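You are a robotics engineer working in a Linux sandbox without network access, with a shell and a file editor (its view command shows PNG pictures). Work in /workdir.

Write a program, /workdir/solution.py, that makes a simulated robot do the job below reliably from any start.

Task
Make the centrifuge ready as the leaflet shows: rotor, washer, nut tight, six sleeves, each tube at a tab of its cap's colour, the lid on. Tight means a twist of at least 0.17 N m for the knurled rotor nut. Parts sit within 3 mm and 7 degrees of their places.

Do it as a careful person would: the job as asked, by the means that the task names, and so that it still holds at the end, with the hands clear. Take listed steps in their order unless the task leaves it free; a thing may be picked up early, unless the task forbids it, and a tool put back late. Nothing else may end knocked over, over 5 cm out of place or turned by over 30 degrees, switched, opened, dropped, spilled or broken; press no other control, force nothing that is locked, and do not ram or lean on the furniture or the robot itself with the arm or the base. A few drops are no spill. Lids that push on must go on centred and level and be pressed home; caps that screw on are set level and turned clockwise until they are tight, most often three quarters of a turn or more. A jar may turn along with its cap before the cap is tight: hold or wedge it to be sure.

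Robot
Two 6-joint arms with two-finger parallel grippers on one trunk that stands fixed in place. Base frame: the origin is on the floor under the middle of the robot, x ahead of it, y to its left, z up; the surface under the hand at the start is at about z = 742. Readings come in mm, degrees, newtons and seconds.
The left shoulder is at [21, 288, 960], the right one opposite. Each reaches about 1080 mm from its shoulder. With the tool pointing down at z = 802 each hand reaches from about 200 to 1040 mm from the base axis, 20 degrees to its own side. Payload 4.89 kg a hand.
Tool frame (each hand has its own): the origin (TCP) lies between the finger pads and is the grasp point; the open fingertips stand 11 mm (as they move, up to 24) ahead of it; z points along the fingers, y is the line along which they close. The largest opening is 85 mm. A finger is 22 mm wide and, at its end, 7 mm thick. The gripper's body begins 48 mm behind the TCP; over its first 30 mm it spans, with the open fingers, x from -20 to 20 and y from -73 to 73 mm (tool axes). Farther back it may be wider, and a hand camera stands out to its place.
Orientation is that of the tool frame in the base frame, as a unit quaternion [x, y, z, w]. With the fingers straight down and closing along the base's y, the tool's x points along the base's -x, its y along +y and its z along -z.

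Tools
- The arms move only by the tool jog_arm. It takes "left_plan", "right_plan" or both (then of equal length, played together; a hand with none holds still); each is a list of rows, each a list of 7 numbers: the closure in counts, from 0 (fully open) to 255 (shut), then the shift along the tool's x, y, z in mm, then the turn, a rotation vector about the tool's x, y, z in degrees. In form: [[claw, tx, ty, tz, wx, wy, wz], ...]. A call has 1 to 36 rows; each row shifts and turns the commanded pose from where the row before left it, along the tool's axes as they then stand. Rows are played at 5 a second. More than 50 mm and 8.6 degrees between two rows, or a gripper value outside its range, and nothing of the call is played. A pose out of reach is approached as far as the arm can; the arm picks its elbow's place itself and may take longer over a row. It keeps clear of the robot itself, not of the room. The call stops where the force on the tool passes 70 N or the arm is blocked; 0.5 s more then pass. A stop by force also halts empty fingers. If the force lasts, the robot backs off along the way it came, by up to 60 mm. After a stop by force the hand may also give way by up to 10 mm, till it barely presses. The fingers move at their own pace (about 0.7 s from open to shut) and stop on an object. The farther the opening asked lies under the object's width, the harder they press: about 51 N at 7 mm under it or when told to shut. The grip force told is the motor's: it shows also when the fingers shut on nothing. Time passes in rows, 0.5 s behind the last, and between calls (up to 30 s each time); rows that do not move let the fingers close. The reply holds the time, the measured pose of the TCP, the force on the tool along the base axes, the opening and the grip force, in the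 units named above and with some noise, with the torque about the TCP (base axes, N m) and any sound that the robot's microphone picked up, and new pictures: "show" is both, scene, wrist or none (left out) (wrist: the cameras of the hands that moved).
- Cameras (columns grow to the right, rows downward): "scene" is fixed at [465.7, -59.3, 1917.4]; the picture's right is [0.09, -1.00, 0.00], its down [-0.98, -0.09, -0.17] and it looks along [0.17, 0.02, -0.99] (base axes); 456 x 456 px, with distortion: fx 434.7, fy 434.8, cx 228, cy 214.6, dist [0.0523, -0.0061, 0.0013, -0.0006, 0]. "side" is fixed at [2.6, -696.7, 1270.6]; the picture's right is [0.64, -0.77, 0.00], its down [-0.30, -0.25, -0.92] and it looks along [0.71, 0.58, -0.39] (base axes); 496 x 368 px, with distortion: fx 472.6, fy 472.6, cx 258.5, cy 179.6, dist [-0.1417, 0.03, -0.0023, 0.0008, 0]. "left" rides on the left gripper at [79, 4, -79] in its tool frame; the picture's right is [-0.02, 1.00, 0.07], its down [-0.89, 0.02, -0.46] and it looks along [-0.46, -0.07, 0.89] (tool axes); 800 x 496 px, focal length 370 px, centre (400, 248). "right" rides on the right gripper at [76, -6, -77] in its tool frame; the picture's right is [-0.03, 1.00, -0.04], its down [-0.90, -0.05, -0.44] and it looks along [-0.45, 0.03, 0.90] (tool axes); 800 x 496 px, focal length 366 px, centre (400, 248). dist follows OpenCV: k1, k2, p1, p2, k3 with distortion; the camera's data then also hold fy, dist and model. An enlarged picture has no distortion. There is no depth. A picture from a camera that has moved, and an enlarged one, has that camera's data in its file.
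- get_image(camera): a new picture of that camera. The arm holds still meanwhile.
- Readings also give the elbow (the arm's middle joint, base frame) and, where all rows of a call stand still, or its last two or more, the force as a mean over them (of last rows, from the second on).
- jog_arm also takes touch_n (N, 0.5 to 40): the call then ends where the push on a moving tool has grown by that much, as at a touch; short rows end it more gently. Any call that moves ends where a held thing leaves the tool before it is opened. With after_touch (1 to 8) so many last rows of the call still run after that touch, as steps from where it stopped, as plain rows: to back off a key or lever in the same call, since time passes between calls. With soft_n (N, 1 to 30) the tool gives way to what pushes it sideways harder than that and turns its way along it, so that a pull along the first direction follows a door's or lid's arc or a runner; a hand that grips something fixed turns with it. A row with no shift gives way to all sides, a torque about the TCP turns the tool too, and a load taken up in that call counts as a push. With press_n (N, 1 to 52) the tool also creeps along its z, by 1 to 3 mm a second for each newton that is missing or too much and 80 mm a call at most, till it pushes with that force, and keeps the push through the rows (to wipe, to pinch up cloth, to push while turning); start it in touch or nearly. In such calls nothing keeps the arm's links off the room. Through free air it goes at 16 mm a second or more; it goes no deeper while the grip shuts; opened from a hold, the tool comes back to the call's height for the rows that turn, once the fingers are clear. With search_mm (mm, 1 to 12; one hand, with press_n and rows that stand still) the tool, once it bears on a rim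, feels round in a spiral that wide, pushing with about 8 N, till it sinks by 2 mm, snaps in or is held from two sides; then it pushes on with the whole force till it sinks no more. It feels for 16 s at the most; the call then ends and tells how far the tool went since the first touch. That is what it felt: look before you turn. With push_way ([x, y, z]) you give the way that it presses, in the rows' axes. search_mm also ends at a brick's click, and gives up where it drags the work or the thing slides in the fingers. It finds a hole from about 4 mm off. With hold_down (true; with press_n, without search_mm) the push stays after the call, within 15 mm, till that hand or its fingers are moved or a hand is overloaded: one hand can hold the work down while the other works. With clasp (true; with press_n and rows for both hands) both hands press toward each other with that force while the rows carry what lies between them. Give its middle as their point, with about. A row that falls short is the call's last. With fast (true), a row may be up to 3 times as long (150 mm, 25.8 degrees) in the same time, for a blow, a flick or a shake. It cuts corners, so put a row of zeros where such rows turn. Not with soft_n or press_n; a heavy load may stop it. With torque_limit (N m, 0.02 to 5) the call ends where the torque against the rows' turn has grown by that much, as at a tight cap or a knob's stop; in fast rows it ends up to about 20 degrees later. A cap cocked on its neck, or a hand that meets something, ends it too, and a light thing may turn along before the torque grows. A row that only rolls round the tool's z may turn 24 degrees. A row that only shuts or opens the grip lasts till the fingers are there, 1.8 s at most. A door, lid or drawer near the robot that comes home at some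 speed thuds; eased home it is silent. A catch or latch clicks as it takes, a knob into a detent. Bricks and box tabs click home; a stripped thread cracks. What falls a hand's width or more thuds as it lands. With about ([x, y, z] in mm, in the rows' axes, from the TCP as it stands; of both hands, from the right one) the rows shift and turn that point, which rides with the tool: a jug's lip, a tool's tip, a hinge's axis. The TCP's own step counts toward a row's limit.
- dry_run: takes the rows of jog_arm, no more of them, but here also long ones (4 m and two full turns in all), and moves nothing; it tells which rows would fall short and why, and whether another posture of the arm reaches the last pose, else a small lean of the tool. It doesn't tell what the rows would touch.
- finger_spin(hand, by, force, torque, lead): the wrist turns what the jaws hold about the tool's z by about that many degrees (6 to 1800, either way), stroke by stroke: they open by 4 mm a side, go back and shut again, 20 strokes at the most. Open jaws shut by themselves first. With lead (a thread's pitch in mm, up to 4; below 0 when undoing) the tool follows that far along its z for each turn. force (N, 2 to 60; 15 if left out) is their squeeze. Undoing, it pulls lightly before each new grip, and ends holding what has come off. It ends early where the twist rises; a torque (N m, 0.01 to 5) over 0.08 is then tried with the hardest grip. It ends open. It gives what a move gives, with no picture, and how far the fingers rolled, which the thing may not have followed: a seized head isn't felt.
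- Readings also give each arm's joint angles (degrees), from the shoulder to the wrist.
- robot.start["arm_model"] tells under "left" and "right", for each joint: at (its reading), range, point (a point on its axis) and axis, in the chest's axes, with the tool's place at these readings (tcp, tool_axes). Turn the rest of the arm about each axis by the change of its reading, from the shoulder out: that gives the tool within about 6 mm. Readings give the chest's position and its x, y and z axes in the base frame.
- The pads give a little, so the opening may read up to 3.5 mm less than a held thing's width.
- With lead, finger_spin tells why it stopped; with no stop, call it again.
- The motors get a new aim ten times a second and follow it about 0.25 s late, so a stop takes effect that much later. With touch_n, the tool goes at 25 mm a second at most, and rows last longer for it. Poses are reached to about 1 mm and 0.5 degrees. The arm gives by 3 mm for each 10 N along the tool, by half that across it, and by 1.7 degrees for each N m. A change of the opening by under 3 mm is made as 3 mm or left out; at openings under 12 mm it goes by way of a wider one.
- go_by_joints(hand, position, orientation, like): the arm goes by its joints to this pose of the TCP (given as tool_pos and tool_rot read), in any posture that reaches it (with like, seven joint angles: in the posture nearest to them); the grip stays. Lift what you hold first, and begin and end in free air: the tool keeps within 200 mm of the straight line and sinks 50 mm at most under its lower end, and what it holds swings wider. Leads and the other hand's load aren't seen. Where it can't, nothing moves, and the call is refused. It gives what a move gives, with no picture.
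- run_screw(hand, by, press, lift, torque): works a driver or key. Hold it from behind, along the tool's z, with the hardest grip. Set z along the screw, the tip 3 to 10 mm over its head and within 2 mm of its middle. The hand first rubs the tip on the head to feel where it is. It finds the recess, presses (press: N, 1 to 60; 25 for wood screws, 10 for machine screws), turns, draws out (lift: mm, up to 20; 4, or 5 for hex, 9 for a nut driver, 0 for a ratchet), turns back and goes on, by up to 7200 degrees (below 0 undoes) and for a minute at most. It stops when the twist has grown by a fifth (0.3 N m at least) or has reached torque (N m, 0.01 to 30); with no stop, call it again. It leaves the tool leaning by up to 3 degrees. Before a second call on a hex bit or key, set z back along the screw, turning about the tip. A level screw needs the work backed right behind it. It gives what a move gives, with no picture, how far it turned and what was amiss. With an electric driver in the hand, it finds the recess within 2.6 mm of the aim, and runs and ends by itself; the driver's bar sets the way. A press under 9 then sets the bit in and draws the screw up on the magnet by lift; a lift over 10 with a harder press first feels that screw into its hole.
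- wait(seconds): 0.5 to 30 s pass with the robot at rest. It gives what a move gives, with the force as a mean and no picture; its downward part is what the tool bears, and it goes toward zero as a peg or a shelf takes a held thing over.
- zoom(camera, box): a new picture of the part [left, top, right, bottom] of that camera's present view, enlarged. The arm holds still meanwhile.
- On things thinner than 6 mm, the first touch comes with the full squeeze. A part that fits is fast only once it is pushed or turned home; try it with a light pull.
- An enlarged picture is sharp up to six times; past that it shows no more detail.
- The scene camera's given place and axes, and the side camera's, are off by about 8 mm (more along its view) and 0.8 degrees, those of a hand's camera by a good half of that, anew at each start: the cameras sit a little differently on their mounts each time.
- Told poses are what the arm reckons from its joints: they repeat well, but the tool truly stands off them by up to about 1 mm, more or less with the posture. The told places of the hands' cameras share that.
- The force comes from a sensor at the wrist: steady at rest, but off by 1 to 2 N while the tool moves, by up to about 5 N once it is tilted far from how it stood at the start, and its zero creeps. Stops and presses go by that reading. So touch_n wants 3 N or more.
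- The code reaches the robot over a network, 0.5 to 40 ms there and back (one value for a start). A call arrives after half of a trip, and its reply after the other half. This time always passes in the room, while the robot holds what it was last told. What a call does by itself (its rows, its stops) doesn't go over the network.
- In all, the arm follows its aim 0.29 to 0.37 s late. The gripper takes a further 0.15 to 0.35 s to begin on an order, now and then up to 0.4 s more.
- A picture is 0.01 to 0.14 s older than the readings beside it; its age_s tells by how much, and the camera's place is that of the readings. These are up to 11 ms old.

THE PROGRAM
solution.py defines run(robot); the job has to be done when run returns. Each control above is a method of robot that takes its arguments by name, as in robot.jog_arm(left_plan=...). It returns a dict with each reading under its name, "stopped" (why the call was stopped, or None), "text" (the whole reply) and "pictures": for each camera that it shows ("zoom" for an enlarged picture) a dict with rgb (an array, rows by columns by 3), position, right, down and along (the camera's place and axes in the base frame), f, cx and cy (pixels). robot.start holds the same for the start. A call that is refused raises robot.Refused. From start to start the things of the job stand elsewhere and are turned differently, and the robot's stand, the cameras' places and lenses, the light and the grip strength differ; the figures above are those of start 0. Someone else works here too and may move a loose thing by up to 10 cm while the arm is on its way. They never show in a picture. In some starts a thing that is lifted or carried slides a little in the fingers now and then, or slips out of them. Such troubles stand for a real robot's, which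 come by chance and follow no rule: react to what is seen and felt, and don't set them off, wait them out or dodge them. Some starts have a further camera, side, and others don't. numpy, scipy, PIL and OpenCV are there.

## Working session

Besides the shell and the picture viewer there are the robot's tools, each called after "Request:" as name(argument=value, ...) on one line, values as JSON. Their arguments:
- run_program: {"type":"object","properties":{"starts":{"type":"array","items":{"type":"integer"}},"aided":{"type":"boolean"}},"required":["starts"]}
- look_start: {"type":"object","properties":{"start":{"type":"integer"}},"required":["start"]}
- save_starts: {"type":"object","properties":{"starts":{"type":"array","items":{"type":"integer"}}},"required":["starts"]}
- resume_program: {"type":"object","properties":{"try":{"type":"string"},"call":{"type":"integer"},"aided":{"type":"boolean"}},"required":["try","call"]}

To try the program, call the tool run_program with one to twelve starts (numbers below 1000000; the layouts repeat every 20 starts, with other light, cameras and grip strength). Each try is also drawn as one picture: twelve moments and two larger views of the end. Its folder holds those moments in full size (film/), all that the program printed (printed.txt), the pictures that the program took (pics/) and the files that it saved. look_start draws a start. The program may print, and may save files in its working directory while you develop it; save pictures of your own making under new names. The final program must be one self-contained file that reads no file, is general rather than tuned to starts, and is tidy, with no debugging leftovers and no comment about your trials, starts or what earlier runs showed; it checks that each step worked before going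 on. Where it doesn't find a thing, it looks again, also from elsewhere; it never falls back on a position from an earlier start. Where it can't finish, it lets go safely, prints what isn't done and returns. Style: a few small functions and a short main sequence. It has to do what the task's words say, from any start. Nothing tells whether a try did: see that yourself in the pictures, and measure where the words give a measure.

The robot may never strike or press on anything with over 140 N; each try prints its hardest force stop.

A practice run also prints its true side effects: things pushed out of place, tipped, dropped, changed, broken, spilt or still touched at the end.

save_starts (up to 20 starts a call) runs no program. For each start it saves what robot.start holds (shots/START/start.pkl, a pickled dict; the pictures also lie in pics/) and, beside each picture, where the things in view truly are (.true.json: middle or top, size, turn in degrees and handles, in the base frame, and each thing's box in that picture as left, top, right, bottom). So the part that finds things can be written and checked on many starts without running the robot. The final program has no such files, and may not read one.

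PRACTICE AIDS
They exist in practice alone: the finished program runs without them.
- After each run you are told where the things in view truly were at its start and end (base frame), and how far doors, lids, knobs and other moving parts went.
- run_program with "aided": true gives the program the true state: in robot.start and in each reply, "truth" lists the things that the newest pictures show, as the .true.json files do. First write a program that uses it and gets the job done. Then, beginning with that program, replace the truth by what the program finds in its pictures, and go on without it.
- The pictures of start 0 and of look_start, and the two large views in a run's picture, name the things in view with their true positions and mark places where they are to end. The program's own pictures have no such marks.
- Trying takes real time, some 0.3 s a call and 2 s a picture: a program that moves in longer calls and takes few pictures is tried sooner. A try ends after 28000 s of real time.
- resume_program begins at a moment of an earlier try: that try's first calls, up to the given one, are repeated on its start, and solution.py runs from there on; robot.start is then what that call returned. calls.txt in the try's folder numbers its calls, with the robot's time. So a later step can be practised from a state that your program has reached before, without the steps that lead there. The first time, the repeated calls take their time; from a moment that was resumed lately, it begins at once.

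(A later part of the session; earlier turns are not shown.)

```bash
cd /workdir && cat src/3_vision.py src/4_hand.py
```

```text
# ------------------------------------------------------------------ vision

def sample(image, pixels, method=cv2.INTER_LINEAR):
    """The image's values at a 2-D array of pixel positions."""
    return cv2.remap(image, pixels.astype(np.float32), None, method,
                     borderMode=cv2.BORDER_REPLICATE)


def edge_field(image):
    """Per pixel, cos and sin of twice the edge's angle, faded out in mere grain."""
    dx, dy = (cv2.Sobel(image, cv2.CV_32F, *order, scale=.125) for order in ((1, 0), (0, 1)))
    power = (dx * dx + dy * dy).sum(2)
    field = np.dstack([(dx * dx - dy * dy).sum(2), (2 * dx * dy).sum(2)])
    return field / (power + 4 * np.median(power) + .02)[..., None]


class View:
    """One picture of a hand's camera."""

    def __init__(self, picture, hand):
        self.rgb, self.f = picture['rgb'], picture['f']
        self.centre = np.array([picture['cx'], picture['cy']]) - .5
        self.told = np.eye(4)
        self.told[:3] = np.transpose([picture[k] for k in ('right', 'down', 'along', 'position')])
        self.hand, self.tool, self.gap = hand, hand.pose, hand.gap

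    @property
    def camera(self):
        return self.told @ self.hand.mount

    @cached_property
    def smooth(self):
        return cv2.GaussianBlur(np.sqrt(self.rgb.astype(np.float32) + 4), (0, 0), .8)

    @cached_property
    def field(self):
        return edge_field(self.smooth)

    @cached_property
    def hsv(self):
        """Hue, saturation and value, with the colour cast taken out."""
        rgb = cv2.GaussianBlur(self.rgb.astype(np.float32) + 1, (0, 0), 1)
        grey = (rgb.min(2) > .65 * rgb.max(2)) & (rgb.max(2) < 240)
        cast = rgb[grey].sum(0) + 1
        return cv2.cvtColor(rgb * (cast.mean() / cast), cv2.COLOR_RGB2HSV)

    def likeness(self, colour):
        """Per pixel, from 0 to 1, how well it has that colour."""
        hue, saturation, value = cv2.split(self.hsv)
        off = abs((hue - HUES[colour] + 180) % 360 - 180)
        return (np.clip((24 - off) / 10, 0, 1) * np.clip((saturation - .15) / .2, 0, 1)
                * np.clip(value * saturation / 25, 0, 1))

    def project(self, points, camera=None):
        local = apply(inv(self.camera if camera is None else camera), points)
        return self.centre + self.f * local[..., :2] / np.maximum(local[..., 2:], 1)

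    @cached_property
    def free(self):
        """1 where neither the fingers nor the picture's border are in the way."""
        mask = np.zeros(self.rgb.shape[:2], np.uint8)
        mask[3:-3, 3:-3] = 1
        inner = self.gap / 2 + .5
        for side in -1, 1:
            for half, spans in ((12.5, ((FINGERTIP + 1, 0, 10), (-20, 0, 14))),
                                (16, ((-16, 2, 26), (-45, -12, 73 - inner), (-70, -inner, 70)))):
                corners = [(x, side * (inner + y), z) for x in (-half, half)
                           for z, *across in spans for y in across]
                pixels = self.project(apply(self.tool, corners))
                cv2.fillConvexPoly(mask, cv2.convexHull(pixels.astype(np.int32)), 0)
        return mask

    def outline(self, shape, frame):
        """The shape's edge points that show here, their pixels and their normals."""
        points, ways = shape.outline(apply(inv(frame), self.camera[:3, 3]))
        pixels = self.project(apply(frame, points))
        along = self.project(apply(frame, points + .01 * ways)) - pixels
        normals = along[:, ::-1] * (1, -1) / (norm(along, axis=1, keepdims=True) + 1e-12)
        shown = sample(self.free, pixels[None], cv2.INTER_NEAREST)[0] > 0
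        return points[shown], pixels[shown], normals[shown]

    def snap(self, pixels, normals, reach):
        """The likeliest edge along each normal, and how far it can be trusted."""
        steps = np.linspace(-reach, reach, 41)
        line = pixels[:, None] + steps[:, None] * normals[:, None]
        ahead, behind = (sample(self.smooth, line + half * normals[:, None], cv2.INTER_CUBIC)
                         for half in (.6, -.6))
        slope = norm(ahead - behind, axis=2)
        trust = agreement(sample(self.field, line), normals[:, None]).clip(0)
        peak = (slope >= np.roll(slope, 1, 1)) & (slope > np.roll(slope, -1, 1))
        peak[:, [0, -1]] = False
        best = (peak * trust * slope ** .5 * np.exp(-(steps / reach) ** 2)).argmax(1).clip(1)
        rows = np.arange(len(best))
        a, b, c = (slope[rows, best + k] for k in (-1, 0, 1))
        between = np.clip((a - c) / np.minimum(a - 2 * b + c, -1e-6) / 2, -1, 1)
        offset = steps[best] + between * (steps[1] - steps[0])
        return pixels + offset[:, None] * normals, (peak * trust)[rows, best]


def agreement(field, normals):
    """From -1 to 1, how well the edges in an edge field have these normals."""
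    x, y = normals[..., 0], normals[..., 1]
    return field[..., 0] * (x * x - y * y) + field[..., 1] * 2 * x * y


def support(shape, frame, views):
    """From 0 to 1, how well the pictures show the shape in that pose."""
    scores = [np.zeros(4)]
    for view in views:
        _, pixels, normals = view.outline(shape, frame)
        if len(pixels):
            scores.append(agreement(sample(view.field, pixels[None])[0], normals))
    return np.concatenate(scores).mean()


def misses(frame, matches):
    """How many pixels the edge points of a posed shape lie off their matches."""
    return np.concatenate([((view.project(apply(frame, points)) - pixels) * normals).sum(1)
                           for view, points, pixels, normals in matches])


def fit(shape, guess, views, doubt, reach=2.5):
    """The pose near guess in which the shape's edges match those in the pictures.

    doubt tells how far the guess may be off along and about its own three axes.
    """
    def posed(state):
        return changed(guess, state * doubt)

    state = np.zeros(6)
    for narrowing in 1, 1, .7, .5, .35, .25, .2:
        matches, trusts, widths = [], [], []
        for view in views:
            points, pixels, normals = view.outline(shape, posed(state))
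            if len(points):
                scale = view.f / norm(view.camera[:3, 3] - guess[:3, 3])
                width = max(2, narrowing * reach * scale)
                pixels, trust = view.snap(pixels, normals, width)
                matches.append((view, points, pixels, normals))
                trusts += list(trust / (.7 + .1 * scale) ** 2)
                widths += [width] * len(points)
        if not matches:
            break
        miss = misses(posed(state), matches)
        slopes = np.array([misses(posed(state + .01 * e), matches) - miss for e in np.eye(6)]) / .01
        for share in 1, .5, .3:
            weighted = slopes * trusts / (1 + (miss / widths / share) ** 2) ** 2
            step = -np.linalg.solve(weighted @ slopes.T + np.eye(6), weighted @ miss + state)
            state, miss = state + step, miss + step @ slopes
    return posed(state)


def best_fit(shape, guesses, views, doubt, reach=2.5):
    """The best of the fits that begin at these guesses, and its support."""
    frames = [fit(shape, guess, views, doubt, reach) for guess in guesses]
    return max(((frame, support(shape, frame, views)) for frame in frames),
               key=lambda result: result[1], default=(None, 0))


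def correct_mount(hand, shape, sightings):
    """Corrects the camera's seat on the hand so that all sightings of one thing agree.

    Returns the thing's pose and the pixels by which they still differ.
    """
    matches = [(view, *view.outline(shape, frame)) for view, frame in sightings]

    def errors(x):
        hand.mount = pose(x[:3], x[3:6])
        frame = changed(sightings[0][1], x[6:])
        return np.r_[misses(frame, matches) / 10, x / (4, 4, 5, .5, .5, .5, 20, 20, 20, 1, 1, 5)]

    result = least_squares(errors, np.zeros(12), loss='soft_l1', f_scale=.1)
    left = 10 * np.std(errors(result.x)[:-12])
    return changed(sightings[0][1], result.x[6:]), left


def key_twist(frame, views):
    """The angle by which the level edges of the spindle's key are turned against the frame."""
    angles = []
    for view, side, z in product(views, range(4), KEY[2:]):
        face = frame @ spin(90 * side)
        depth, half = KEY[side % 2], KEY[1 - side % 2] - 1
        if apply(inv(face), view.camera[:3, 3])[0] > 20:
            x, y = np.meshgrid(depth + np.arange(-.8, .8, .1), np.arange(-half, half, .1))
            patch = sample(view.smooth, view.project(apply(face, np.dstack([x, y, 0 * x + z]))))
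            angles.append(heading(edge_field(patch)[1:-1, 1:-1].sum((0, 1))) / 2)
    return np.median(angles)


def mark_map(view, mark, pixels, field, pixel):
    """For each point of a plan view, how well a mark (a colour or a circle) lies there."""
    if isinstance(mark, str):
        return cv2.GaussianBlur(sample(view.likeness(mark), pixels), (0, 0), 2.5 / pixel)
    size = int(mark / pixel) + 3
    y, x = np.mgrid[-size:size + 1, -size:size + 1]
    ring = np.exp(-(np.hypot(x, y) - mark / pixel) ** 2)
    kernel = ring / ring.sum() * np.exp(2j * np.arctan2(y, x))
    return (cv2.filter2D(field[..., 0], -1, kernel.real)
            + cv2.filter2D(field[..., 1], -1, kernel.imag))


def candidates(shape, view, centre, half, count):
    """Poses within half of centre where the shape may stand upright, likeliest first."""
    steps = np.arange(-half, half + 1e-6, shape.pixel)
    margin = max(np.hypot(x, y) + (5 if isinstance(m, str) else m) for x, y, m in shape.marks)
    pad = int(margin / shape.pixel) + 3
    across = np.arange(-pad, len(steps) + pad) * shape.pixel - half
    x, y = np.meshgrid(across, across)
    pixels = view.project(np.dstack([x, y, 0 * x + shape.mark_z]) + centre)
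    free = sample(view.free, pixels, cv2.INTER_NEAREST)
    field = edge_field(sample(view.smooth, pixels)) * free[..., None]
    maps = {m: mark_map(view, m, pixels, field, shape.pixel) for m in {m for *_, m in shape.marks}}
    scores = []
    for yaw in shape.yaws:
        kinds = {}
        for x, y, mark in shape.marks:
            left, top = pad + np.rint(apply(spin(yaw), (x, y, 0))[:2] / shape.pixel).astype(int)
            part = maps[mark][top:top + len(steps), left:left + len(steps)]
            kinds.setdefault(isinstance(mark, str), []).append(part)
        scores.append(np.prod([sum(parts) / len(parts) for parts in kinds.values()], 0))
    score, turn = np.max(scores, 0), np.argmax(scores, 0)
    found = []
    while len(found) < count and score.max() > .15:
        row, column = np.unravel_index(score.argmax(), score.shape)
        found.append(pose(np.add(centre, (steps[column], steps[row], 0)),
                          (0, 0, shape.yaws[turn[row, column]])))
        cv2.circle(score, (int(column), int(row)), 12, 0, -1)
    return found


# ------------------------------------------------------------------- hands

FINGERTIP = 23.5             # how far the nearly shut fingers stand ahead of the TCP
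WIDEST = 85.3


class Hand:
    """One arm with its gripper and its camera."""

    def __init__(self, robot, side):
        self.robot, self.side = robot, side
        self.sign = 1 if side == 'left' else -1
        self.shoulder = np.add(robot.start['chest position'],
                               robot.start['arm_model'][side]['point'][0])
        self.claw, self.mount, self.calibrated = 0, np.eye(4), False
        self.note(robot.start)
        self.aim = self.pose             # the commanded pose
        self.first_view = View(robot.start['pictures'][side], self)

    def note(self, reply):
        """Takes in a reply's readings; returns why the call stopped, if it did."""
        turn = Rotation.from_quat(reply[self.side + '_tool_rot']).as_rotvec(degrees=True)
        self.pose = pose(reply[self.side + '_tool_pos'], turn)
        self.gap = reply[self.side + '_finger_gap']
        self.force = np.array(reply[self.side + '_wrist_force'])
        return reply['stopped']

    @property
    def lens(self):
        """The camera's pose in the tool frame."""
        return inv(self.first_view.tool) @ self.first_view.camera

    def bearing(self, point):
        """The direction in which the arm stretches when its wrist is over that point."""
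        way = (point - self.shoulder)[:2]
        return heading(way) + self.sign * np.degrees(np.arcsin(134 / max(norm(way), 134)))

    def posture(self, tool):
        """From shoulder to wrist: the arm's stretch, and the last joint's angle."""
        wrist = apply(tool, (0, 0, -242))
        sideways = np.array([*polar(1, self.bearing(wrist) + 90), 0])
        link = np.cross(tool[:3, 2], sideways)
        link /= norm(link)
        arm = wrist - 100 * link - self.shoulder
        return norm(np.cross(arm, sideways)), -heading(-link @ tool[:3, :3])

    def reaches(self, tool):
        stretch, roll = self.posture(tool)
        return 200 < stretch < 803 and abs(roll) < 168

    def play(self, frames, **options):
        """Goes through these poses, one to a row; returns why it stopped, if it did."""
        for first in range(0, len(frames), 36):
            plan = []
            for frame in frames[first:first + 36]:
                row = change(self.aim, frame).round(1)
                self.aim = changed(self.aim, row)
                plan.append([self.claw, *row.tolist()])
            stopped = self.note(self.robot.jog_arm(**{self.side + '_plan': plan}, **options))
            off = change(self.aim, self.pose)
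            self.aim = changed(self.aim, off * (1 if stopped or norm(off) > 1.5 else .25))
            if stopped:
                return stopped
        return None

    def move(self, *goals, step=45, **options):
        """Goes through these poses in straight lines and comes to rest."""
        frames = [self.aim]
        for goal in goals:
            start = frames[-1]
            roll = self.posture(goal)[1] - self.posture(start)[1]
            swing = change(start, goal @ spin(-roll))[3:]
            shift = (goal - start)[:3, 3]
            count = np.ceil(max(norm(shift) / step, norm(swing + (0, 0, roll)) / 8) - 1e-6)
            frames += [pose(t * shift) @ start @ pose(rotation=t * swing) @ spin(t * roll)
                       for t in np.arange(1, count + 1) / count]
        return self.play(frames[1:] + frames[-1:], **options)

    def go(self, *goals):
        """A move through free air."""
        stopped = self.move(*goals)
        if stopped:
            raise Trouble(stopped)

    def set_opening(self, opening):
        """The fingers go to this opening with the next rows."""
        self.claw = int(np.clip(round(255 * (1 - opening / WIDEST)), 0, 255))

    def grip(self, opening):
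        self.set_opening(opening)
        self.play([self.aim])

    def look(self, points=None, margin=0):
        """A new picture, enlarged to these points and a margin round them if that helps."""
        size = np.array(self.first_view.rgb.shape[1::-1])
        if points is not None:
            around = margin * np.r_[np.eye(3), -np.eye(3)]
            cloud = (np.reshape(points, (-1, 1, 3)) + around).reshape(-1, 3)
            pixels = self.first_view.project(cloud, self.pose @ self.lens)
            half = size / 2 * max(*np.ptp(pixels, axis=0) / size, .25)
            if half[0] < .4 * size[0]:
                middle = np.clip((pixels.min(0) + pixels.max(0)) / 2, half, size - half)
                box = [int(edge) for edge in (*(middle - half), *(middle + half))]
                return View(self.robot.zoom(camera=self.side, box=box)['pictures']['zoom'], self)
        return View(self.robot.get_image(camera=self.side)['pictures'][self.side], self)

    def viewpoint(self, point, distance, roll=0, tilt=0):
        """A tool pose from which the point shows at that distance, clear of the fingers."""
        sight = self.lens[:3, 3] + distance * np.array([-.33, 0, .944])
        for extra in range(0, 60, 4):
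            tool = pointing(point, self.bearing(point), tilt + extra) @ spin(roll) @ pose(-sight)
            if self.reaches(tool):
                return tool
        raise Trouble('the place cannot be seen from within reach')

    def hull(self, opening):
        """Points on the outside of the fingers, the gripper and the camera (tool frame)."""
        inner = opening / 2
        corners = [(11, inner, FINGERTIP), (11, inner + 8, FINGERTIP), (11, inner + 11, 5),
                   (11, inner + 14, -15), (18, min(inner + 38, 73), -38), (20, 73, -55),
                   (32, 32, -80), (42, 42, -150)]
        body = [(x * i, y * j, z) for x, y, z in corners for i in (-1, 0, 1) for j in (-1, 1)]
        camera = [(x, y, z) for x in (-22, 0, 22) for y in (-22, 0, 22) for z in (2, -28)]
        return np.r_[body, apply(self.lens, camera)]
```

```bash
cd /workdir && cat src/5_job.py dev/tail.py dev/build.sh
```

```text
# --------------------------------------------------------------- the bench

BENCH_HEIGHT = 742           # roughly; the cameras tell it exactly
SPOTS = [(x, y) for x in (740, 560, 400, 880) for y in (-300, -100, -500, 100, 330, 520)]
STANDING = (2, 2, 2, .5, .5, 3)          # how far an upright part may be off a sighting


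class Bench:
    """What is known about the work place, and the ways to learn more."""

    def __init__(self, robot):
        self.robot = robot
        self.left, self.right = Hand(robot, 'left'), Hand(robot, 'right')
        self.hand = None                 # the hand at work
        self.height = BENCH_HEIGHT
        self.machine = None              # the centrifuge's pose
        self.assembly = BOWL             # its shape, with the parts put in so far
        self.loose = []                  # (part, pose) of what was seen waiting
        self.last_find = pose((*SPOTS[0], 0))

    def lifted(self, tool, load=0):
        """The tool pose, raised till it and a load of that length clear everything."""
        return raised(tool, max(0, self.height + BOWL.stands + 38 + load - tool[2, 3]))

    def travel(self, goal, load=0):
        """Takes the working hand up, across and down to the goal."""
        self.hand.go(self.lifted(self.hand.pose, load), self.lifted(goal, load), goal)

    def park(self, hand):
        hand.go(self.lifted(hand.pose), pointing((430, 520 * hand.sign, self.height + 330)))

    def work_with(self, hand):
        if hand is not self.hand:
            self.park(self.left if hand is self.right else self.right)
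            self.hand = hand

    def look_from(self, point, distance, roll=0, tilt=0, margin=None):
        self.travel(self.hand.viewpoint(np.asarray(point, float), distance, roll, tilt))
        return self.hand.look(point, margin) if margin else self.hand.look()

    def sightings(self, part, view, spot, half, count=1):
        """Poses within half of the spot in which the picture shows the part upright."""
        found = []
        for guess in candidates(part, view, (*spot[:2], self.height + part.stands), half, count):
            frame = fit(part, guess, [view], np.multiply(STANDING, part.pixel), 2.5 * part.pixel)
            score = support(part, frame, [view])
            inside = part is not BOWL and self.machine is not None and apart(frame, self.machine) < 150
            if score > .35 and not inside:
                found.append((score, frame))
        best = max((score for score, _ in found), default=0)
        return [frame for score, frame in sorted(found, key=lambda f: -f[0]) if score > .7 * best]

    def overview(self, spot):
        """Notes every loose part that shows round a spot of the bench."""
        view = self.look_from((*spot, self.height + 40), 380)
        for part in LOOSE:
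            fresh = self.sightings(part, view, spot, 300, 9 if part is SLEEVE else 3)
            self.loose = [(part, frame) for frame in fresh] + [
                (other, frame) for other, frame in self.loose
                if other is not part or all(apart(frame, new) > 15 for new in fresh)]

    def spots(self):
        """The spots that the working hand can look over, nearest to the last find first."""
        mine = [spot for spot in SPOTS if norm(spot - self.hand.shoulder[:2]) < 920]
        return sorted(mine, key=lambda spot: norm(spot - self.last_find[:2, 3]))

    def lead(self, part):
        """Where one such part was last seen; looks over the bench if there is none."""
        for spot in [None] + self.spots():
            if spot:
                self.overview(spot)
            for k, (other, frame) in enumerate(self.loose):
                if other is part:
                    self.last_find = self.loose.pop(k)[1]
                    return frame
        raise Trouble(f'no {part.name} is to be seen')

    def search(self, shape):
        """Looks over the bench for one large thing."""
        for spot in self.spots():
            view = self.look_from((*spot, self.height + shape.stands), 380)
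            for frame in self.sightings(shape, view, spot, 300, 3):
                self.last_find = frame
                return frame
        raise Trouble(f'no {shape.name} is to be seen')

    def calibrate(self, shape, radius):
        """Finds how the working hand's camera sits by seeing one thing from all sides."""
        self.hand.set_opening(WIDEST)
        for _ in range(3):
            frame, seen = self.search(shape), []
            for distance, roll, tilt in ((330, 0, 22), (250, 110, 0), (250, 0, -22),
                                         (250, -110, 0), (250, 0, 0)):
                view = self.look_from(frame[:3, 3], distance, roll, tilt, radius + 15)
                guesses = candidates(shape, view, frame[:3, 3], 30, 1)
                sighting, score = best_fit(shape, guesses, [view], (6, 6, 10, 2, 2, 3), 4)
                if score > .5:
                    seen.append((view, sighting))
            if len(seen) >= 4:
                frame, error = correct_mount(self.hand, shape, seen)
                if error < 1:
                    self.hand.calibrated = True
                    return frame
                self.hand.mount = np.eye(4)
        raise Trouble('the camera could not be calibrated')

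    def locate_spindle(self):
        """Finds the empty centrifuge and the way that the spindle's key points."""
        for _ in range(3):
            rough, wide, close = self.search(BOWL), [], []
            for roll in -60, 0, 60:
                wide.append(self.look_from(apply(rough, (0, 0, -25)), 220, roll, 5))
                close.append(self.hand.look(apply(rough, (0, 0, -25)), 30))
            bowl, score = best_fit(BOWL, [rough], wide, (3, 3, 3, .3, .3, 0), 4)
            turns = [pose(bowl[:3, 3], (0, 0, yaw)) for yaw in range(0, 180, 12)]
            key, key_score = best_fit(SPINDLE, turns, close, (.4, .4, .4, 0, 0, 8), 1.2)
            if score > .6 and key_score > .4:
                self.machine = key @ spin(key_twist(key, close))
                self.height = key[2, 3] - BOWL.stands
                return
        raise Trouble('the spindle cannot be made out')

    def check_machine(self, view):
        """Brings the centrifuge's pose up to date; tells whether the picture shows it."""
        frame, score = best_fit(self.assembly, [self.machine], [view], (1, 1, .5, 0, 0, 1.5))
        if score > .4:
            self.machine = frame
        return score > .4

    def clearance(self, points):
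        """The least distance from these points to anything known on the bench."""
        x, y, z = points.T
        solids = [(frame, 0, 15) for part, frame in self.loose if part is not LID]
        solids.append((raised(self.machine, -15), 120, 143))
        solids.append((raised(self.machine, -50), 120, 158))
        solids += [(self.machine @ pose((cx, cy, top)), 0, radius)
                   for cx, cy, radius, top, _ in self.assembly.drums if top > -20]
        gaps = [z - self.height]
        for frame, inner, outer in solids:
            level = np.hypot(x - frame[0, 3], y - frame[1, 3])
            gaps.append(np.max([inner - level, level - outer, z - frame[2, 3]], 0))
        return np.min(gaps)

    def awkwardness(self, tool, part):
        """What speaks against having the tool there round a part; inf if it can't be."""
        if not (self.hand.reaches(tool) and self.hand.reaches(self.lifted(tool, part.length))):
            return np.inf
        room = self.clearance(apply(tool, self.hand.hull(part.width + 10)))
        return abs(self.hand.posture(tool)[1]) / 10 + 10 * max(0, 5 - room)


# ----------------------------------------------------------------- the job

def grips(part, tilt):
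    """Tool poses round a part, in the part's frame."""
    sine, cosine = polar(1, tilt)[::-1]
    pivot = (0, 0, 13 * cosine + 11 * abs(sine) - part.bite)
    yaws = (0, 180) if part is WASHER else range(0, 360, 15)
    return [pointing(pivot, yaw, tilt) @ pose((0, 0, 13 - FINGERTIP)) for yaw in yaws]


def easiest_turn(bench, part, seat, grip):
    """The awkwardness of seating a part in this grip, and the seat as best turned for it."""
    seats = [seat @ spin(turn) for turn in part.turns]
    return min(((bench.awkwardness(bench.machine @ turned @ grip, part), turned) for turned in seats),
               key=lambda choice: choice[0])


def choose_grip(bench, part, frame, seat):
    """The grip that serves best both where the part waits and where it is to go."""
    least, chosen = np.inf, None
    for tilt in range(0, 33, 4):
        for grip in grips(part, tilt):
            cost = tilt + bench.awkwardness(frame @ grip, part)
            if cost < least:
                cost += easiest_turn(bench, part, seat, grip)[0]
            if cost < least:
                least, chosen = cost, grip
    if chosen is None:
        raise Trouble(f'the {part.name} is out of reach')
    return chosen


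def pick(bench, part, seat):
    """Takes one such part; returns its pose in the tool frame, or None if that failed."""
    hand, frame = bench.hand, bench.lead(part)
    hand.set_opening(part.width + 10)
    grip = choose_grip(bench, part, frame, seat)
    for _ in range(4):
        bench.travel(raised(frame @ grip, 45))
        view = hand.look(apply(frame, (0, 0, -10)), 90 if part in (ROTOR, LID) else 35)
        found = (bench.sightings(part, view, frame[:3, 3], 10)
                 or bench.sightings(part, hand.look(), frame[:3, 3], 110, 3))
        if not found:
            return None
        expected, frame = frame @ grip, found[0]
        if part is WASHER:
            frame = max((frame @ spin(yaw) for yaw in range(0, 180, 3)),
                        key=lambda turned: support(RAILS, turned, [view]))
        bench.loose = [(other, at) for other, at in bench.loose if apart(at, frame) > 15]
        grip = choose_grip(bench, part, frame, seat)
        if apart(expected, frame @ grip) < 10:
            break
    hand.go(raised(frame @ grip, 45), raised(frame @ grip, part.bite + 3))
    if hand.move(frame @ grip, step=5, touch_n=10):
        return None
    hand.grip(0)
    return inv(hand.pose) @ frame if holds(hand, part) else None


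def holds(hand, part):
    return -4.5 < hand.gap - part.width < 2


def line_up(bench, part, seat, held):
    """Holds the part just over its seat; returns how it sits in the tool by then."""
    hand = bench.hand
    for _ in range(4):
        views = [hand.look()]
        bench.check_machine(views[0])
        if part not in (ROTOR, LID):
            views.append(hand.look(apply(hand.pose @ held, [(0, 0, 0), (0, 0, -part.length)]), 28))
        frame, score = best_fit(part, [hand.pose @ held], views, (.7, .7, 1, 1, 1, 2), 1.5)
        held = inv(hand.pose) @ frame
        over = raised(bench.machine @ seat, part.enters + 3)
        off = norm((inv(over) @ frame @ pose((0, 0, -part.length)))[:2, 3])
        if off < 2:
            break
        hand.go(raised(over, 9) @ inv(held))
    hand.go(over @ inv(held))
    return held


def lower(bench, part, seat, held):
    """Lowers the lined-up part till it bears; tells whether that is in its seat."""
    hand, goal = bench.hand, bench.machine @ seat @ inv(held)
    hand.move(raised(goal, -2), step=4, touch_n=12 if part in (ROTOR, LID) else 5)
    return hand.pose[2, 3] - goal[2, 3] < part.slack


def seated(bench, part, seat):
    """Whether a new picture shows the part in its seat."""
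    goal = bench.machine @ seat
    view = bench.hand.look(goal[:3, 3], 140 if part in (ROTOR, LID) else 40)
    frame, score = best_fit(part, [goal], [view], (1, 1, 2, 1, 1, 3))
    return score > .3 and norm((frame - goal)[:3, 3]) < 3


def put_in(bench, part, seat):
    """Fetches one such part and seats it in the centrifuge."""
    hand = bench.hand
    for _ in range(5):
        held = pick(bench, part, seat)
        if held is None:
            hand.grip(part.width + 10)
            continue
        turned = easiest_turn(bench, part, seat, inv(held))[1]
        for _ in range(3):
            bench.travel(raised(bench.machine @ turned, part.enters + 12) @ inv(held), part.length)
            held = line_up(bench, part, turned, held)
            if lower(bench, part, turned, held):
                break
        else:
            raise Trouble(f'the {part.name} does not go in')
        hand.grip(part.width + 9)
        hand.go(raised(hand.pose, 130 if part is LID else 60))
        if seated(bench, part, seat):
            return
        raise Trouble(f'the {part.name} is not in its seat')
    raise Trouble(f'the {part.name} could not be taken')


def add(bench, part, seat):
    """Puts a part in and counts it to the centrifuge's shape from then on."""
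    put_in(bench, part, seat)
    x, y, z = seat[:3, 3]
    shape = bench.assembly
    drums = tuple((x + a, y + b, r, z + top, z + bottom) for a, b, r, top, bottom in part.drums)
    circles = tuple((a, b, r, z + c) for a, b, r, c in part.circles if part is ROTOR)
    bench.assembly = replace(shape, circles=shape.circles + circles, drums=shape.drums + drums)


def take_over(bench, hand):
    """Lets this hand go on, with the centrifuge's place as that hand sees it."""
    if hand is bench.hand:
        return
    bench.work_with(hand)
    if not hand.calibrated:
        bench.last_find = bench.machine
        bench.machine[:3, 3] = bench.calibrate(BOWL, 136)[:3, 3]
    if not bench.check_machine(bench.look_from(bench.machine[:3, 3], 220)):
        raise Trouble('the centrifuge is not where it was')


def tighten(bench):
    """Runs the nut down the thread, stroke by stroke, and pulls it tight."""
    def grip_of(hand, height):
        point = apply(bench.machine, (0, 0, height))
        return pointing(point, hand.bearing(point)) @ spin(-160)

    take_over(bench, bench.right if bench.right.reaches(grip_of(bench.right, 80)) else bench.left)
    hand = bench.hand
    hand.set_opening(NUT.width + 11)
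    grip = grip_of(hand, NUT_LOOSE + FINGERTIP - 14)
    bench.travel(raised(grip, 20), 20)
    hand.move(grip, step=5, touch_n=8)
    for _ in range(14):
        hand.grip(0)
        if not holds(hand, NUT):
            raise Trouble('the nut is not on the spindle')
        if hand.play([grip @ pose((0, 0, PITCH * a / 360), (0, 0, a)) for a in STROKE],
                     torque_limit=.12):
            break
        hand.grip(NUT.width + 11)
        grip = raised(grip, -PITCH * STROKE[-1] / 360)
        hand.play([grip @ spin(a) for a in STROKE[::-1]])
    for _ in range(4):
        stopped = hand.note(bench.robot.finger_spin(hand=hand.side, by=360, force=40,
                                                    torque=.28, lead=PITCH))
        if stopped and 'torque asked' in stopped:
            break
    else:
        raise Trouble('the nut does not come tight')
    hand.aim = hand.pose
    hand.set_opening(NUT.width + 14)
    hand.go(raised(hand.pose, 60))
    if not seated(bench, NUT, pose((0, 0, NUT_TIGHT))):
        raise Trouble('the nut has not come down on the washer')


NUT_LOOSE, NUT_TIGHT, PITCH = 14.5, 7.2, 1.25
STROKE = range(0, 323, 23)


def get_bearings(bench):
    bench.work_with(bench.right)
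    rotor = bench.calibrate(ROTOR, 76)
    bench.height = rotor[2, 3] - ROTOR.stands
    bench.last_find = pose((-60, 280, 0)) @ rotor
    bench.locate_spindle()
    bench.last_find = rotor
    for shift in -170, 0:
        bench.overview(rotor[:2, 3] + (shift, -50))


def run(robot):
    bench = Bench(robot)
    steps = [('finding the things', get_bearings),
             ('rotor', add, ROTOR, pose((0, 0, -18))),
             ('washer', add, WASHER, pose((0, 0, -13))),
             ('nut', add, NUT, pose((0, 0, NUT_LOOSE))),
             ('tightening the nut', tighten),
             (None, take_over, bench.right),
             *[('sleeve', add, SLEEVE, pose((*ring, -22))) for ring in RINGS],
             *[(tab + ' tube', add, TUBES[tab], pose((*ring, 8))) for tab, ring in zip(TABS, RINGS)],
             (None, take_over, bench.left),
             ('lid', put_in, LID, pose((0, 0, 59)))]
    for done, (_, step, *arguments) in enumerate(steps):
        try:
            step(bench, *arguments)
        except (Trouble, robot.Refused) as reason:
            print(f'Stopped: {reason}. Not done:', ', '.join(s[0] for s in steps[done:] if s[0]))
            break
    bench.park(bench.hand)


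# ===== development logging =====
import pickle as _pk, time as _tm, traceback as _tb
np.set_printoptions(precision=2, suppress=True, linewidth=200)
_S = {'n': 0, 't': 0, 'views': []}
def _sh(T):
    if T is None: return 'None'
    return '%s l%s y%.1f' % (T[:3, 3].round(1), np.degrees(T[:2, 2]).round(1), heading(T[:, 0]))
def _fmt(a):
    if isinstance(a, np.ndarray) and a.shape == (4, 4): return _sh(a)
    if isinstance(a, Shape): return a.name
    if isinstance(a, View): return 'v%d' % a.n
    if isinstance(a, (Bench, Hand)): return ''
    if isinstance(a, (list, tuple)): return '(' + ', '.join(_fmt(x) for x in a[:7]) + ')'
    if isinstance(a, float): return '%.2f' % a
    return str(a)
class _R:
    def __init__(s, r): s.r = r; s.start = r.start; s.Refused = r.Refused
    def __getattr__(s, name):
        def call(**kw):
            rep = getattr(s.r, name)(**kw); _S['n'] += 1; _S['t'] = rep.get('time_s', _S['t'])
            h = kw.get('hand') or ('left' if 'left_plan' in kw else 'right' if 'right_plan' in kw else None)
            if h:
                T = pose(rep[h + '_tool_pos'], Rotation.from_quat(rep[h + '_tool_rot']).as_rotvec(degrees=True)) @ pose(rotation=(0, 180, 0))
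                extra = [l for l in rep['text'].split('\n') if l and not l.startswith(('left_', 'right_', 'chest', 'time', 'truth')) and 'joints allow' not in l]
                print('    #%d %.0fs %s %d %s %s F%s T%s gap %s j7 %s %s' % (_S['n'], _S['t'], h[0], len(kw.get(h + '_plan', [])), {k: v for k, v in kw.items() if 'plan' not in k} or '', _sh(T), rep[h + '_wrist_force'], rep[h + '_wrist_torque'], rep[h + '_finger_gap'], rep[h + '_joint angles'][-1], extra or ''))
            return rep
        return call
_vi = View.__init__
def _vinit(s, picture, hand):
    _vi(s, picture, hand); s.n = _S['n']
    _S['views'].append(dict(n=s.n, side=hand.side, tool=s.tool, gap=s.gap, mount=hand.mount, pic={k: v for k, v in picture.items() if k != 'rgb'}))
View.__init__ = _vinit
def _log(owner, name, args=(0, 9), before=False, indent='  '):
    f = getattr(owner, name) if owner else globals()[name]
    def g(*a, **k):
        head = '%s%s(%s)' % (indent, name, ', '.join(x for x in map(_fmt, [a[i] for i in args if i < len(a)]) if x))
        if before: print('%s ... #%d %.0fs' % (head, _S['n'], _S['t']))
        r = f(*a, **k)
        if not before and not (name == 'sightings' and not r and a[4] > 200): print(head, '->', _fmt(r))
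        if name == 'correct_mount': print('  mount', a[0].mount[:3, 3], change(np.eye(4), a[0].mount)[3:])
        return r
    setattr(owner, name, g) if owner else globals().__setitem__(name, g)
for _n, _a in [('best_fit', (0, 2)), ('correct_mount', (1,)), ('choose_grip', (1, 2)), ('pick', (1,)), ('line_up', (1,)), ('lower', (1,)), ('seated', (1,))]: _log(None, _n, _a)
for _n in 'put_in', 'tighten', 'take_over': _log(None, _n, (1, 2), True, '')
_log(Bench, 'sightings', (1, 2))
_run = run
def run(robot):
    t0, c0 = _tm.time(), _tm.process_time()
    try: _run(_R(robot))
    except Exception: print(_tb.format_exc())
    _pk.dump(_S['views'], open('views.pkl', 'wb'))
    print('END calls %d sim %.0f real %.0f cpu %.0f' % (_S['n'], _S['t'], _tm.time() - t0, _tm.process_time() - c0))
#!/bin/bash
cd /workdir; cat src/*.py > solution.py; [ "$1" = final ] || cat dev/tail.py >> solution.py; python -m pyflakes solution.py 2>/dev/null; python -c "import solution" && wc -l solution.py; rm -rf __pycache__
```

```bash
cd /workdir && ls runs; awk '/^tighten/,0' runs/010_start20/printed.txt | cut -c1-330 | head -60
```

```text
002_start0
003_start0
004_start0
005_start0
006_start20
007_start20
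008_start20
009_start20
010_start20
010_start23
tighten() ... #66 106s
take_over() ... #66 106s
    #67 111s r 24  [772.5 -43.2 938.6] l[ 0.1 -0. ] y178.3 F[-0.6, 0.3, 0.6] T[-0.05, -0.08, -0.01] gap 45.1 j7 -160.1 
    #68 113s r 6 {'touch_n': 8} [772.3 -43.3 919. ] l[ 0.1 -0. ] y178.3 F[-0.2, -0.4, 1.0] T[0.06, -0.03, -0.01] gap 45.1 j7 -160.0 
    #69 114s r 1  [772.4 -43.7 919.1] l[ 0.1 -0. ] y178.3 F[0.1, -2.3, 1.0] T[-0.01, -0.01, 0.0] gap 31.9 j7 -160.0 
    #70 118s r 15 {'torque_limit': 0.12} [772.4 -43.4 917.8] l[-0.1  0.2] y-143.2 F[-2.7, -3.1, 2.5] T[-0.06, -0.03, 0.02] gap 31.9 j7 161.6 
    #71 120s r 1  [772.4 -43.4 917.8] l[-0.1  0.3] y-143.3 F[-0.2, 0.0, 0.5] T[0.02, -0.04, 0.0] gap 44.4 j7 161.7 
    #72 124s r 15  [772.8 -42.5 917. ] l[ 0.1 -0.2] y178.3 F[0.3, -0.7, -0.2] T[0.1, 0.05, -0.01] gap 44.4 j7 -160.0 
    #73 125s r 1  [773.3 -43.7 917.4] l[-0.  -0.1] y177.9 F[0.0, -3.5, 1.2] T[-0.01, -0.02, 0.0] gap 30.7 j7 -159.8 
    #74 129s r 15 {'torque_limit': 0.12} [772.9 -43.2 916.3] l[ 0.1 -0.2] y-144.1 F[2.8, -3.0, 0.8] T[0.1, 0.03, 0.03] gap 30.7 j7 162.3 
    #75 130s r 1  [772.6 -42.7 916. ] l[ 0.1 -0.2] y-143.6 F[0.7, 0.0, 0.4] T[0.01, 0.09, 0.01] gap 43.7 j7 161.9 
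    #76 134s r 15  [772.8 -42.3 916.1] l[-0.2  0. ] y178.5 F[-0.5, 0.3, 0.2] T[-0.04, -0.07, -0.01] gap 43.7 j7 -160.1 
    #77 136s r 1  [772.7 -43.6 916.6] l[-0.2  0.2] y178.2 F[-0.5, -2.8, 1.1] T[-0.02, 0.03, 0.02] gap 31.7 j7 -159.8 
    #78 137s r 15 {'torque_limit': 0.12} [772.7 -43.6 916.5] l[-0.1  0.2] y174.4 F[-0.1, -0.7, 0.5] T[-0.01, -0.04, 0.01] gap 31.7 j7 -156.0 ['stopped in row 3 (right hand): the torque grew by the amount asked; the commanded pose is now the measured one']
    #79 159s r 0 {'hand': 'right', 'by': 360, 'force': 40, 'torque': 0.28, 'lead': 1.25} [772.7 -43.6 915.6] l[0.1 0.2] y-4.6 F[-0.7, 0.2, 0.4] T[-0.03, -0.11, -0.02] gap 47.3 j7 23.0 ['fingers rolled: 360.0', 'strokes: 3']
    #80 191s r 0 {'hand': 'right', 'by': 360, 'force': 40, 'torque': 0.28, 'lead': 1.25} [772.  -43.5 915. ] l[0.6 0.3] y-4.5 F[-0.9, 0.7, 1.0] T[-0.09, -0.12, 0.0] gap 47.3 j7 22.9 ['fingers rolled: 360.0', 'strokes: 4']
    #81 224s r 0 {'hand': 'right', 'by': 360, 'force': 40, 'torque': 0.28, 'lead': 1.25} [771.9 -43.2 914.1] l[1.2 0.9] y-4.5 F[-0.6, 0.0, 0.7] T[0.0, -0.1, 0.0] gap 47.3 j7 22.9 ['fingers rolled: 360.0', 'strokes: 4']
    #82 258s r 0 {'hand': 'right', 'by': 360, 'force': 40, 'torque': 0.28, 'lead': 1.25} [772.2 -43.6 912.8] l[1.2 0.8] y-4.5 F[-0.7, -0.4, -0.1] T[0.07, -0.09, -0.01] gap 46.8 j7 22.9 ['fingers rolled: 360.0', 'strokes: 4']
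Stopped: the nut does not come tight. Not done: tightening the nut, sleeve, sleeve, sleeve, sleeve, sleeve, sleeve, red tube, yellow tube, purple tube, red tube, yellow tube, purple tube, lid
    #83 263s r 36  [773.1 -44.3 918. ] l[0.2 0. ] y-155.6 F[-3.4, -0.6, -28.0] T[0.08, -0.1, 1.01] gap 31.9 j7 173.8 ['right hand out of reach, approached as far as the arm can: row 21 (row 21: joint 6 at its end (1 is at the shoulder); short by 1.0 mm and 8.0 degrees)']
Traceback (most recent call last):
  File "solution.py", line 968, in run
    try: _run(_R(robot))
         ~~~~^^^^^^^^^^^
  File "solution.py", line 917, in run
    bench.park(bench.hand)
    ~~~~~~~~~~^^^^^^^^^^^^
  File "solution.py", line 583, in park
    hand.go(self.lifted(hand.pose), pointing((430, 520 * hand.sign, self.height + 330)))
    ~~~~~~~^^^^^^^^^^^^^^^^^^^^^^^^^^^^^^^^^^^^^^^^^^^^^^^^^^^^^^^^^^^^^^^^^^^^^^^^^^^^^
  File "solution.py", line 508, in go
    stopped = self.move(*goals)
  File "solution.py", line 504, in move
    return self.play(frames[1:] + frames[-1:], **options)
           ~~~~~~~~~^^^^^^^^^^^^^^^^^^^^^^^^^^^^^^^^^^^^^
  File "solution.py", line 486, in play
    stopped = self.note(self.robot.jog_arm(**{self.side + '_plan': plan}, **options))
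                        ~~~~~~~~~~~~~~~~~~^^^^^^^^^^^^^^^^^^^^^^^^^^^^^^^^^^^^^^^^^^
  File "solution.py", line 939, in call
    rep = getattr(s.r, name)(**kw); _S['n'] += 1; _S['t'] = rep.get('time_s', _S['t'])
Refused: row 1 steps farther than a row can; nothing moved

END calls 83 sim 263 real 349 cpu 7
```

```bash
cd /workdir && awk '/^tighten/,0' runs/010_start23/printed.txt | cut -c1-330 | grep -v sightings | tail -32
```

```text
    #88 249s l 0 {'hand': 'left', 'by': 360, 'force': 40, 'torque': 0.28, 'lead': 1.25} [795.5 132.7 920. ] l[-0.8  1.3] y9.3 F[0.0, -0.2, -0.9] T[0.04, 0.01, -0.03] gap 47.7 j7 20.5 ['fingers rolled: 360.0', 'strokes: 4']
    #89 283s l 0 {'hand': 'left', 'by': 360, 'force': 40, 'torque': 0.28, 'lead': 1.25} [795.2 132.5 918.8] l[-0.8  1.3] y9.6 F[-0.2, 0.4, -0.4] T[-0.04, -0.03, -0.01] gap 47.7 j7 20.8 ['fingers rolled: 360.0', 'strokes: 4']
Stopped: the nut does not come tight. Not done: tightening the nut, sleeve, sleeve, sleeve, sleeve, sleeve, sleeve, red tube, yellow tube, purple tube, red tube, yellow tube, purple tube, lid
    #90 288s l 36  [796.8 134.3 921.5] l[-0.7  0.2] y164.0 F[-0.3, -0.4, -28.6] T[0.27, -0.26, -0.06] gap 30.9 j7 175.4 ['left hand out of reach, approached as far as the arm can: row 21 (row 21: joint 6 at its end (1 is at the shoulder); short by 1.0 mm and 8.0 degrees)']
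Traceback (most recent call last):
  File "solution.py", line 968, in run
    try: _run(_R(robot))
         ~~~~^^^^^^^^^^^
  File "solution.py", line 917, in run
    bench.park(bench.hand)
    ~~~~~~~~~~^^^^^^^^^^^^
  File "solution.py", line 583, in park
    hand.go(self.lifted(hand.pose), pointing((430, 520 * hand.sign, self.height + 330)))
    ~~~~~~~^^^^^^^^^^^^^^^^^^^^^^^^^^^^^^^^^^^^^^^^^^^^^^^^^^^^^^^^^^^^^^^^^^^^^^^^^^^^^
  File "solution.py", line 508, in go
    stopped = self.move(*goals)
  File "solution.py", line 504, in move
    return self.play(frames[1:] + frames[-1:], **options)
           ~~~~~~~~~^^^^^^^^^^^^^^^^^^^^^^^^^^^^^^^^^^^^^
  File "solution.py", line 486, in play
    stopped = self.note(self.robot.jog_arm(**{self.side + '_plan': plan}, **options))
                        ~~~~~~~~~~~~~~~~~~^^^^^^^^^^^^^^^^^^^^^^^^^^^^^^^^^^^^^^^^^^
  File "solution.py", line 939, in call
    rep = getattr(s.r, name)(**kw); _S['n'] += 1; _S['t'] = rep.get('time_s', _S['t'])
Refused: row 1 steps farther than a row can; nothing moved

END calls 90 sim 288 real 378 cpu 8
```

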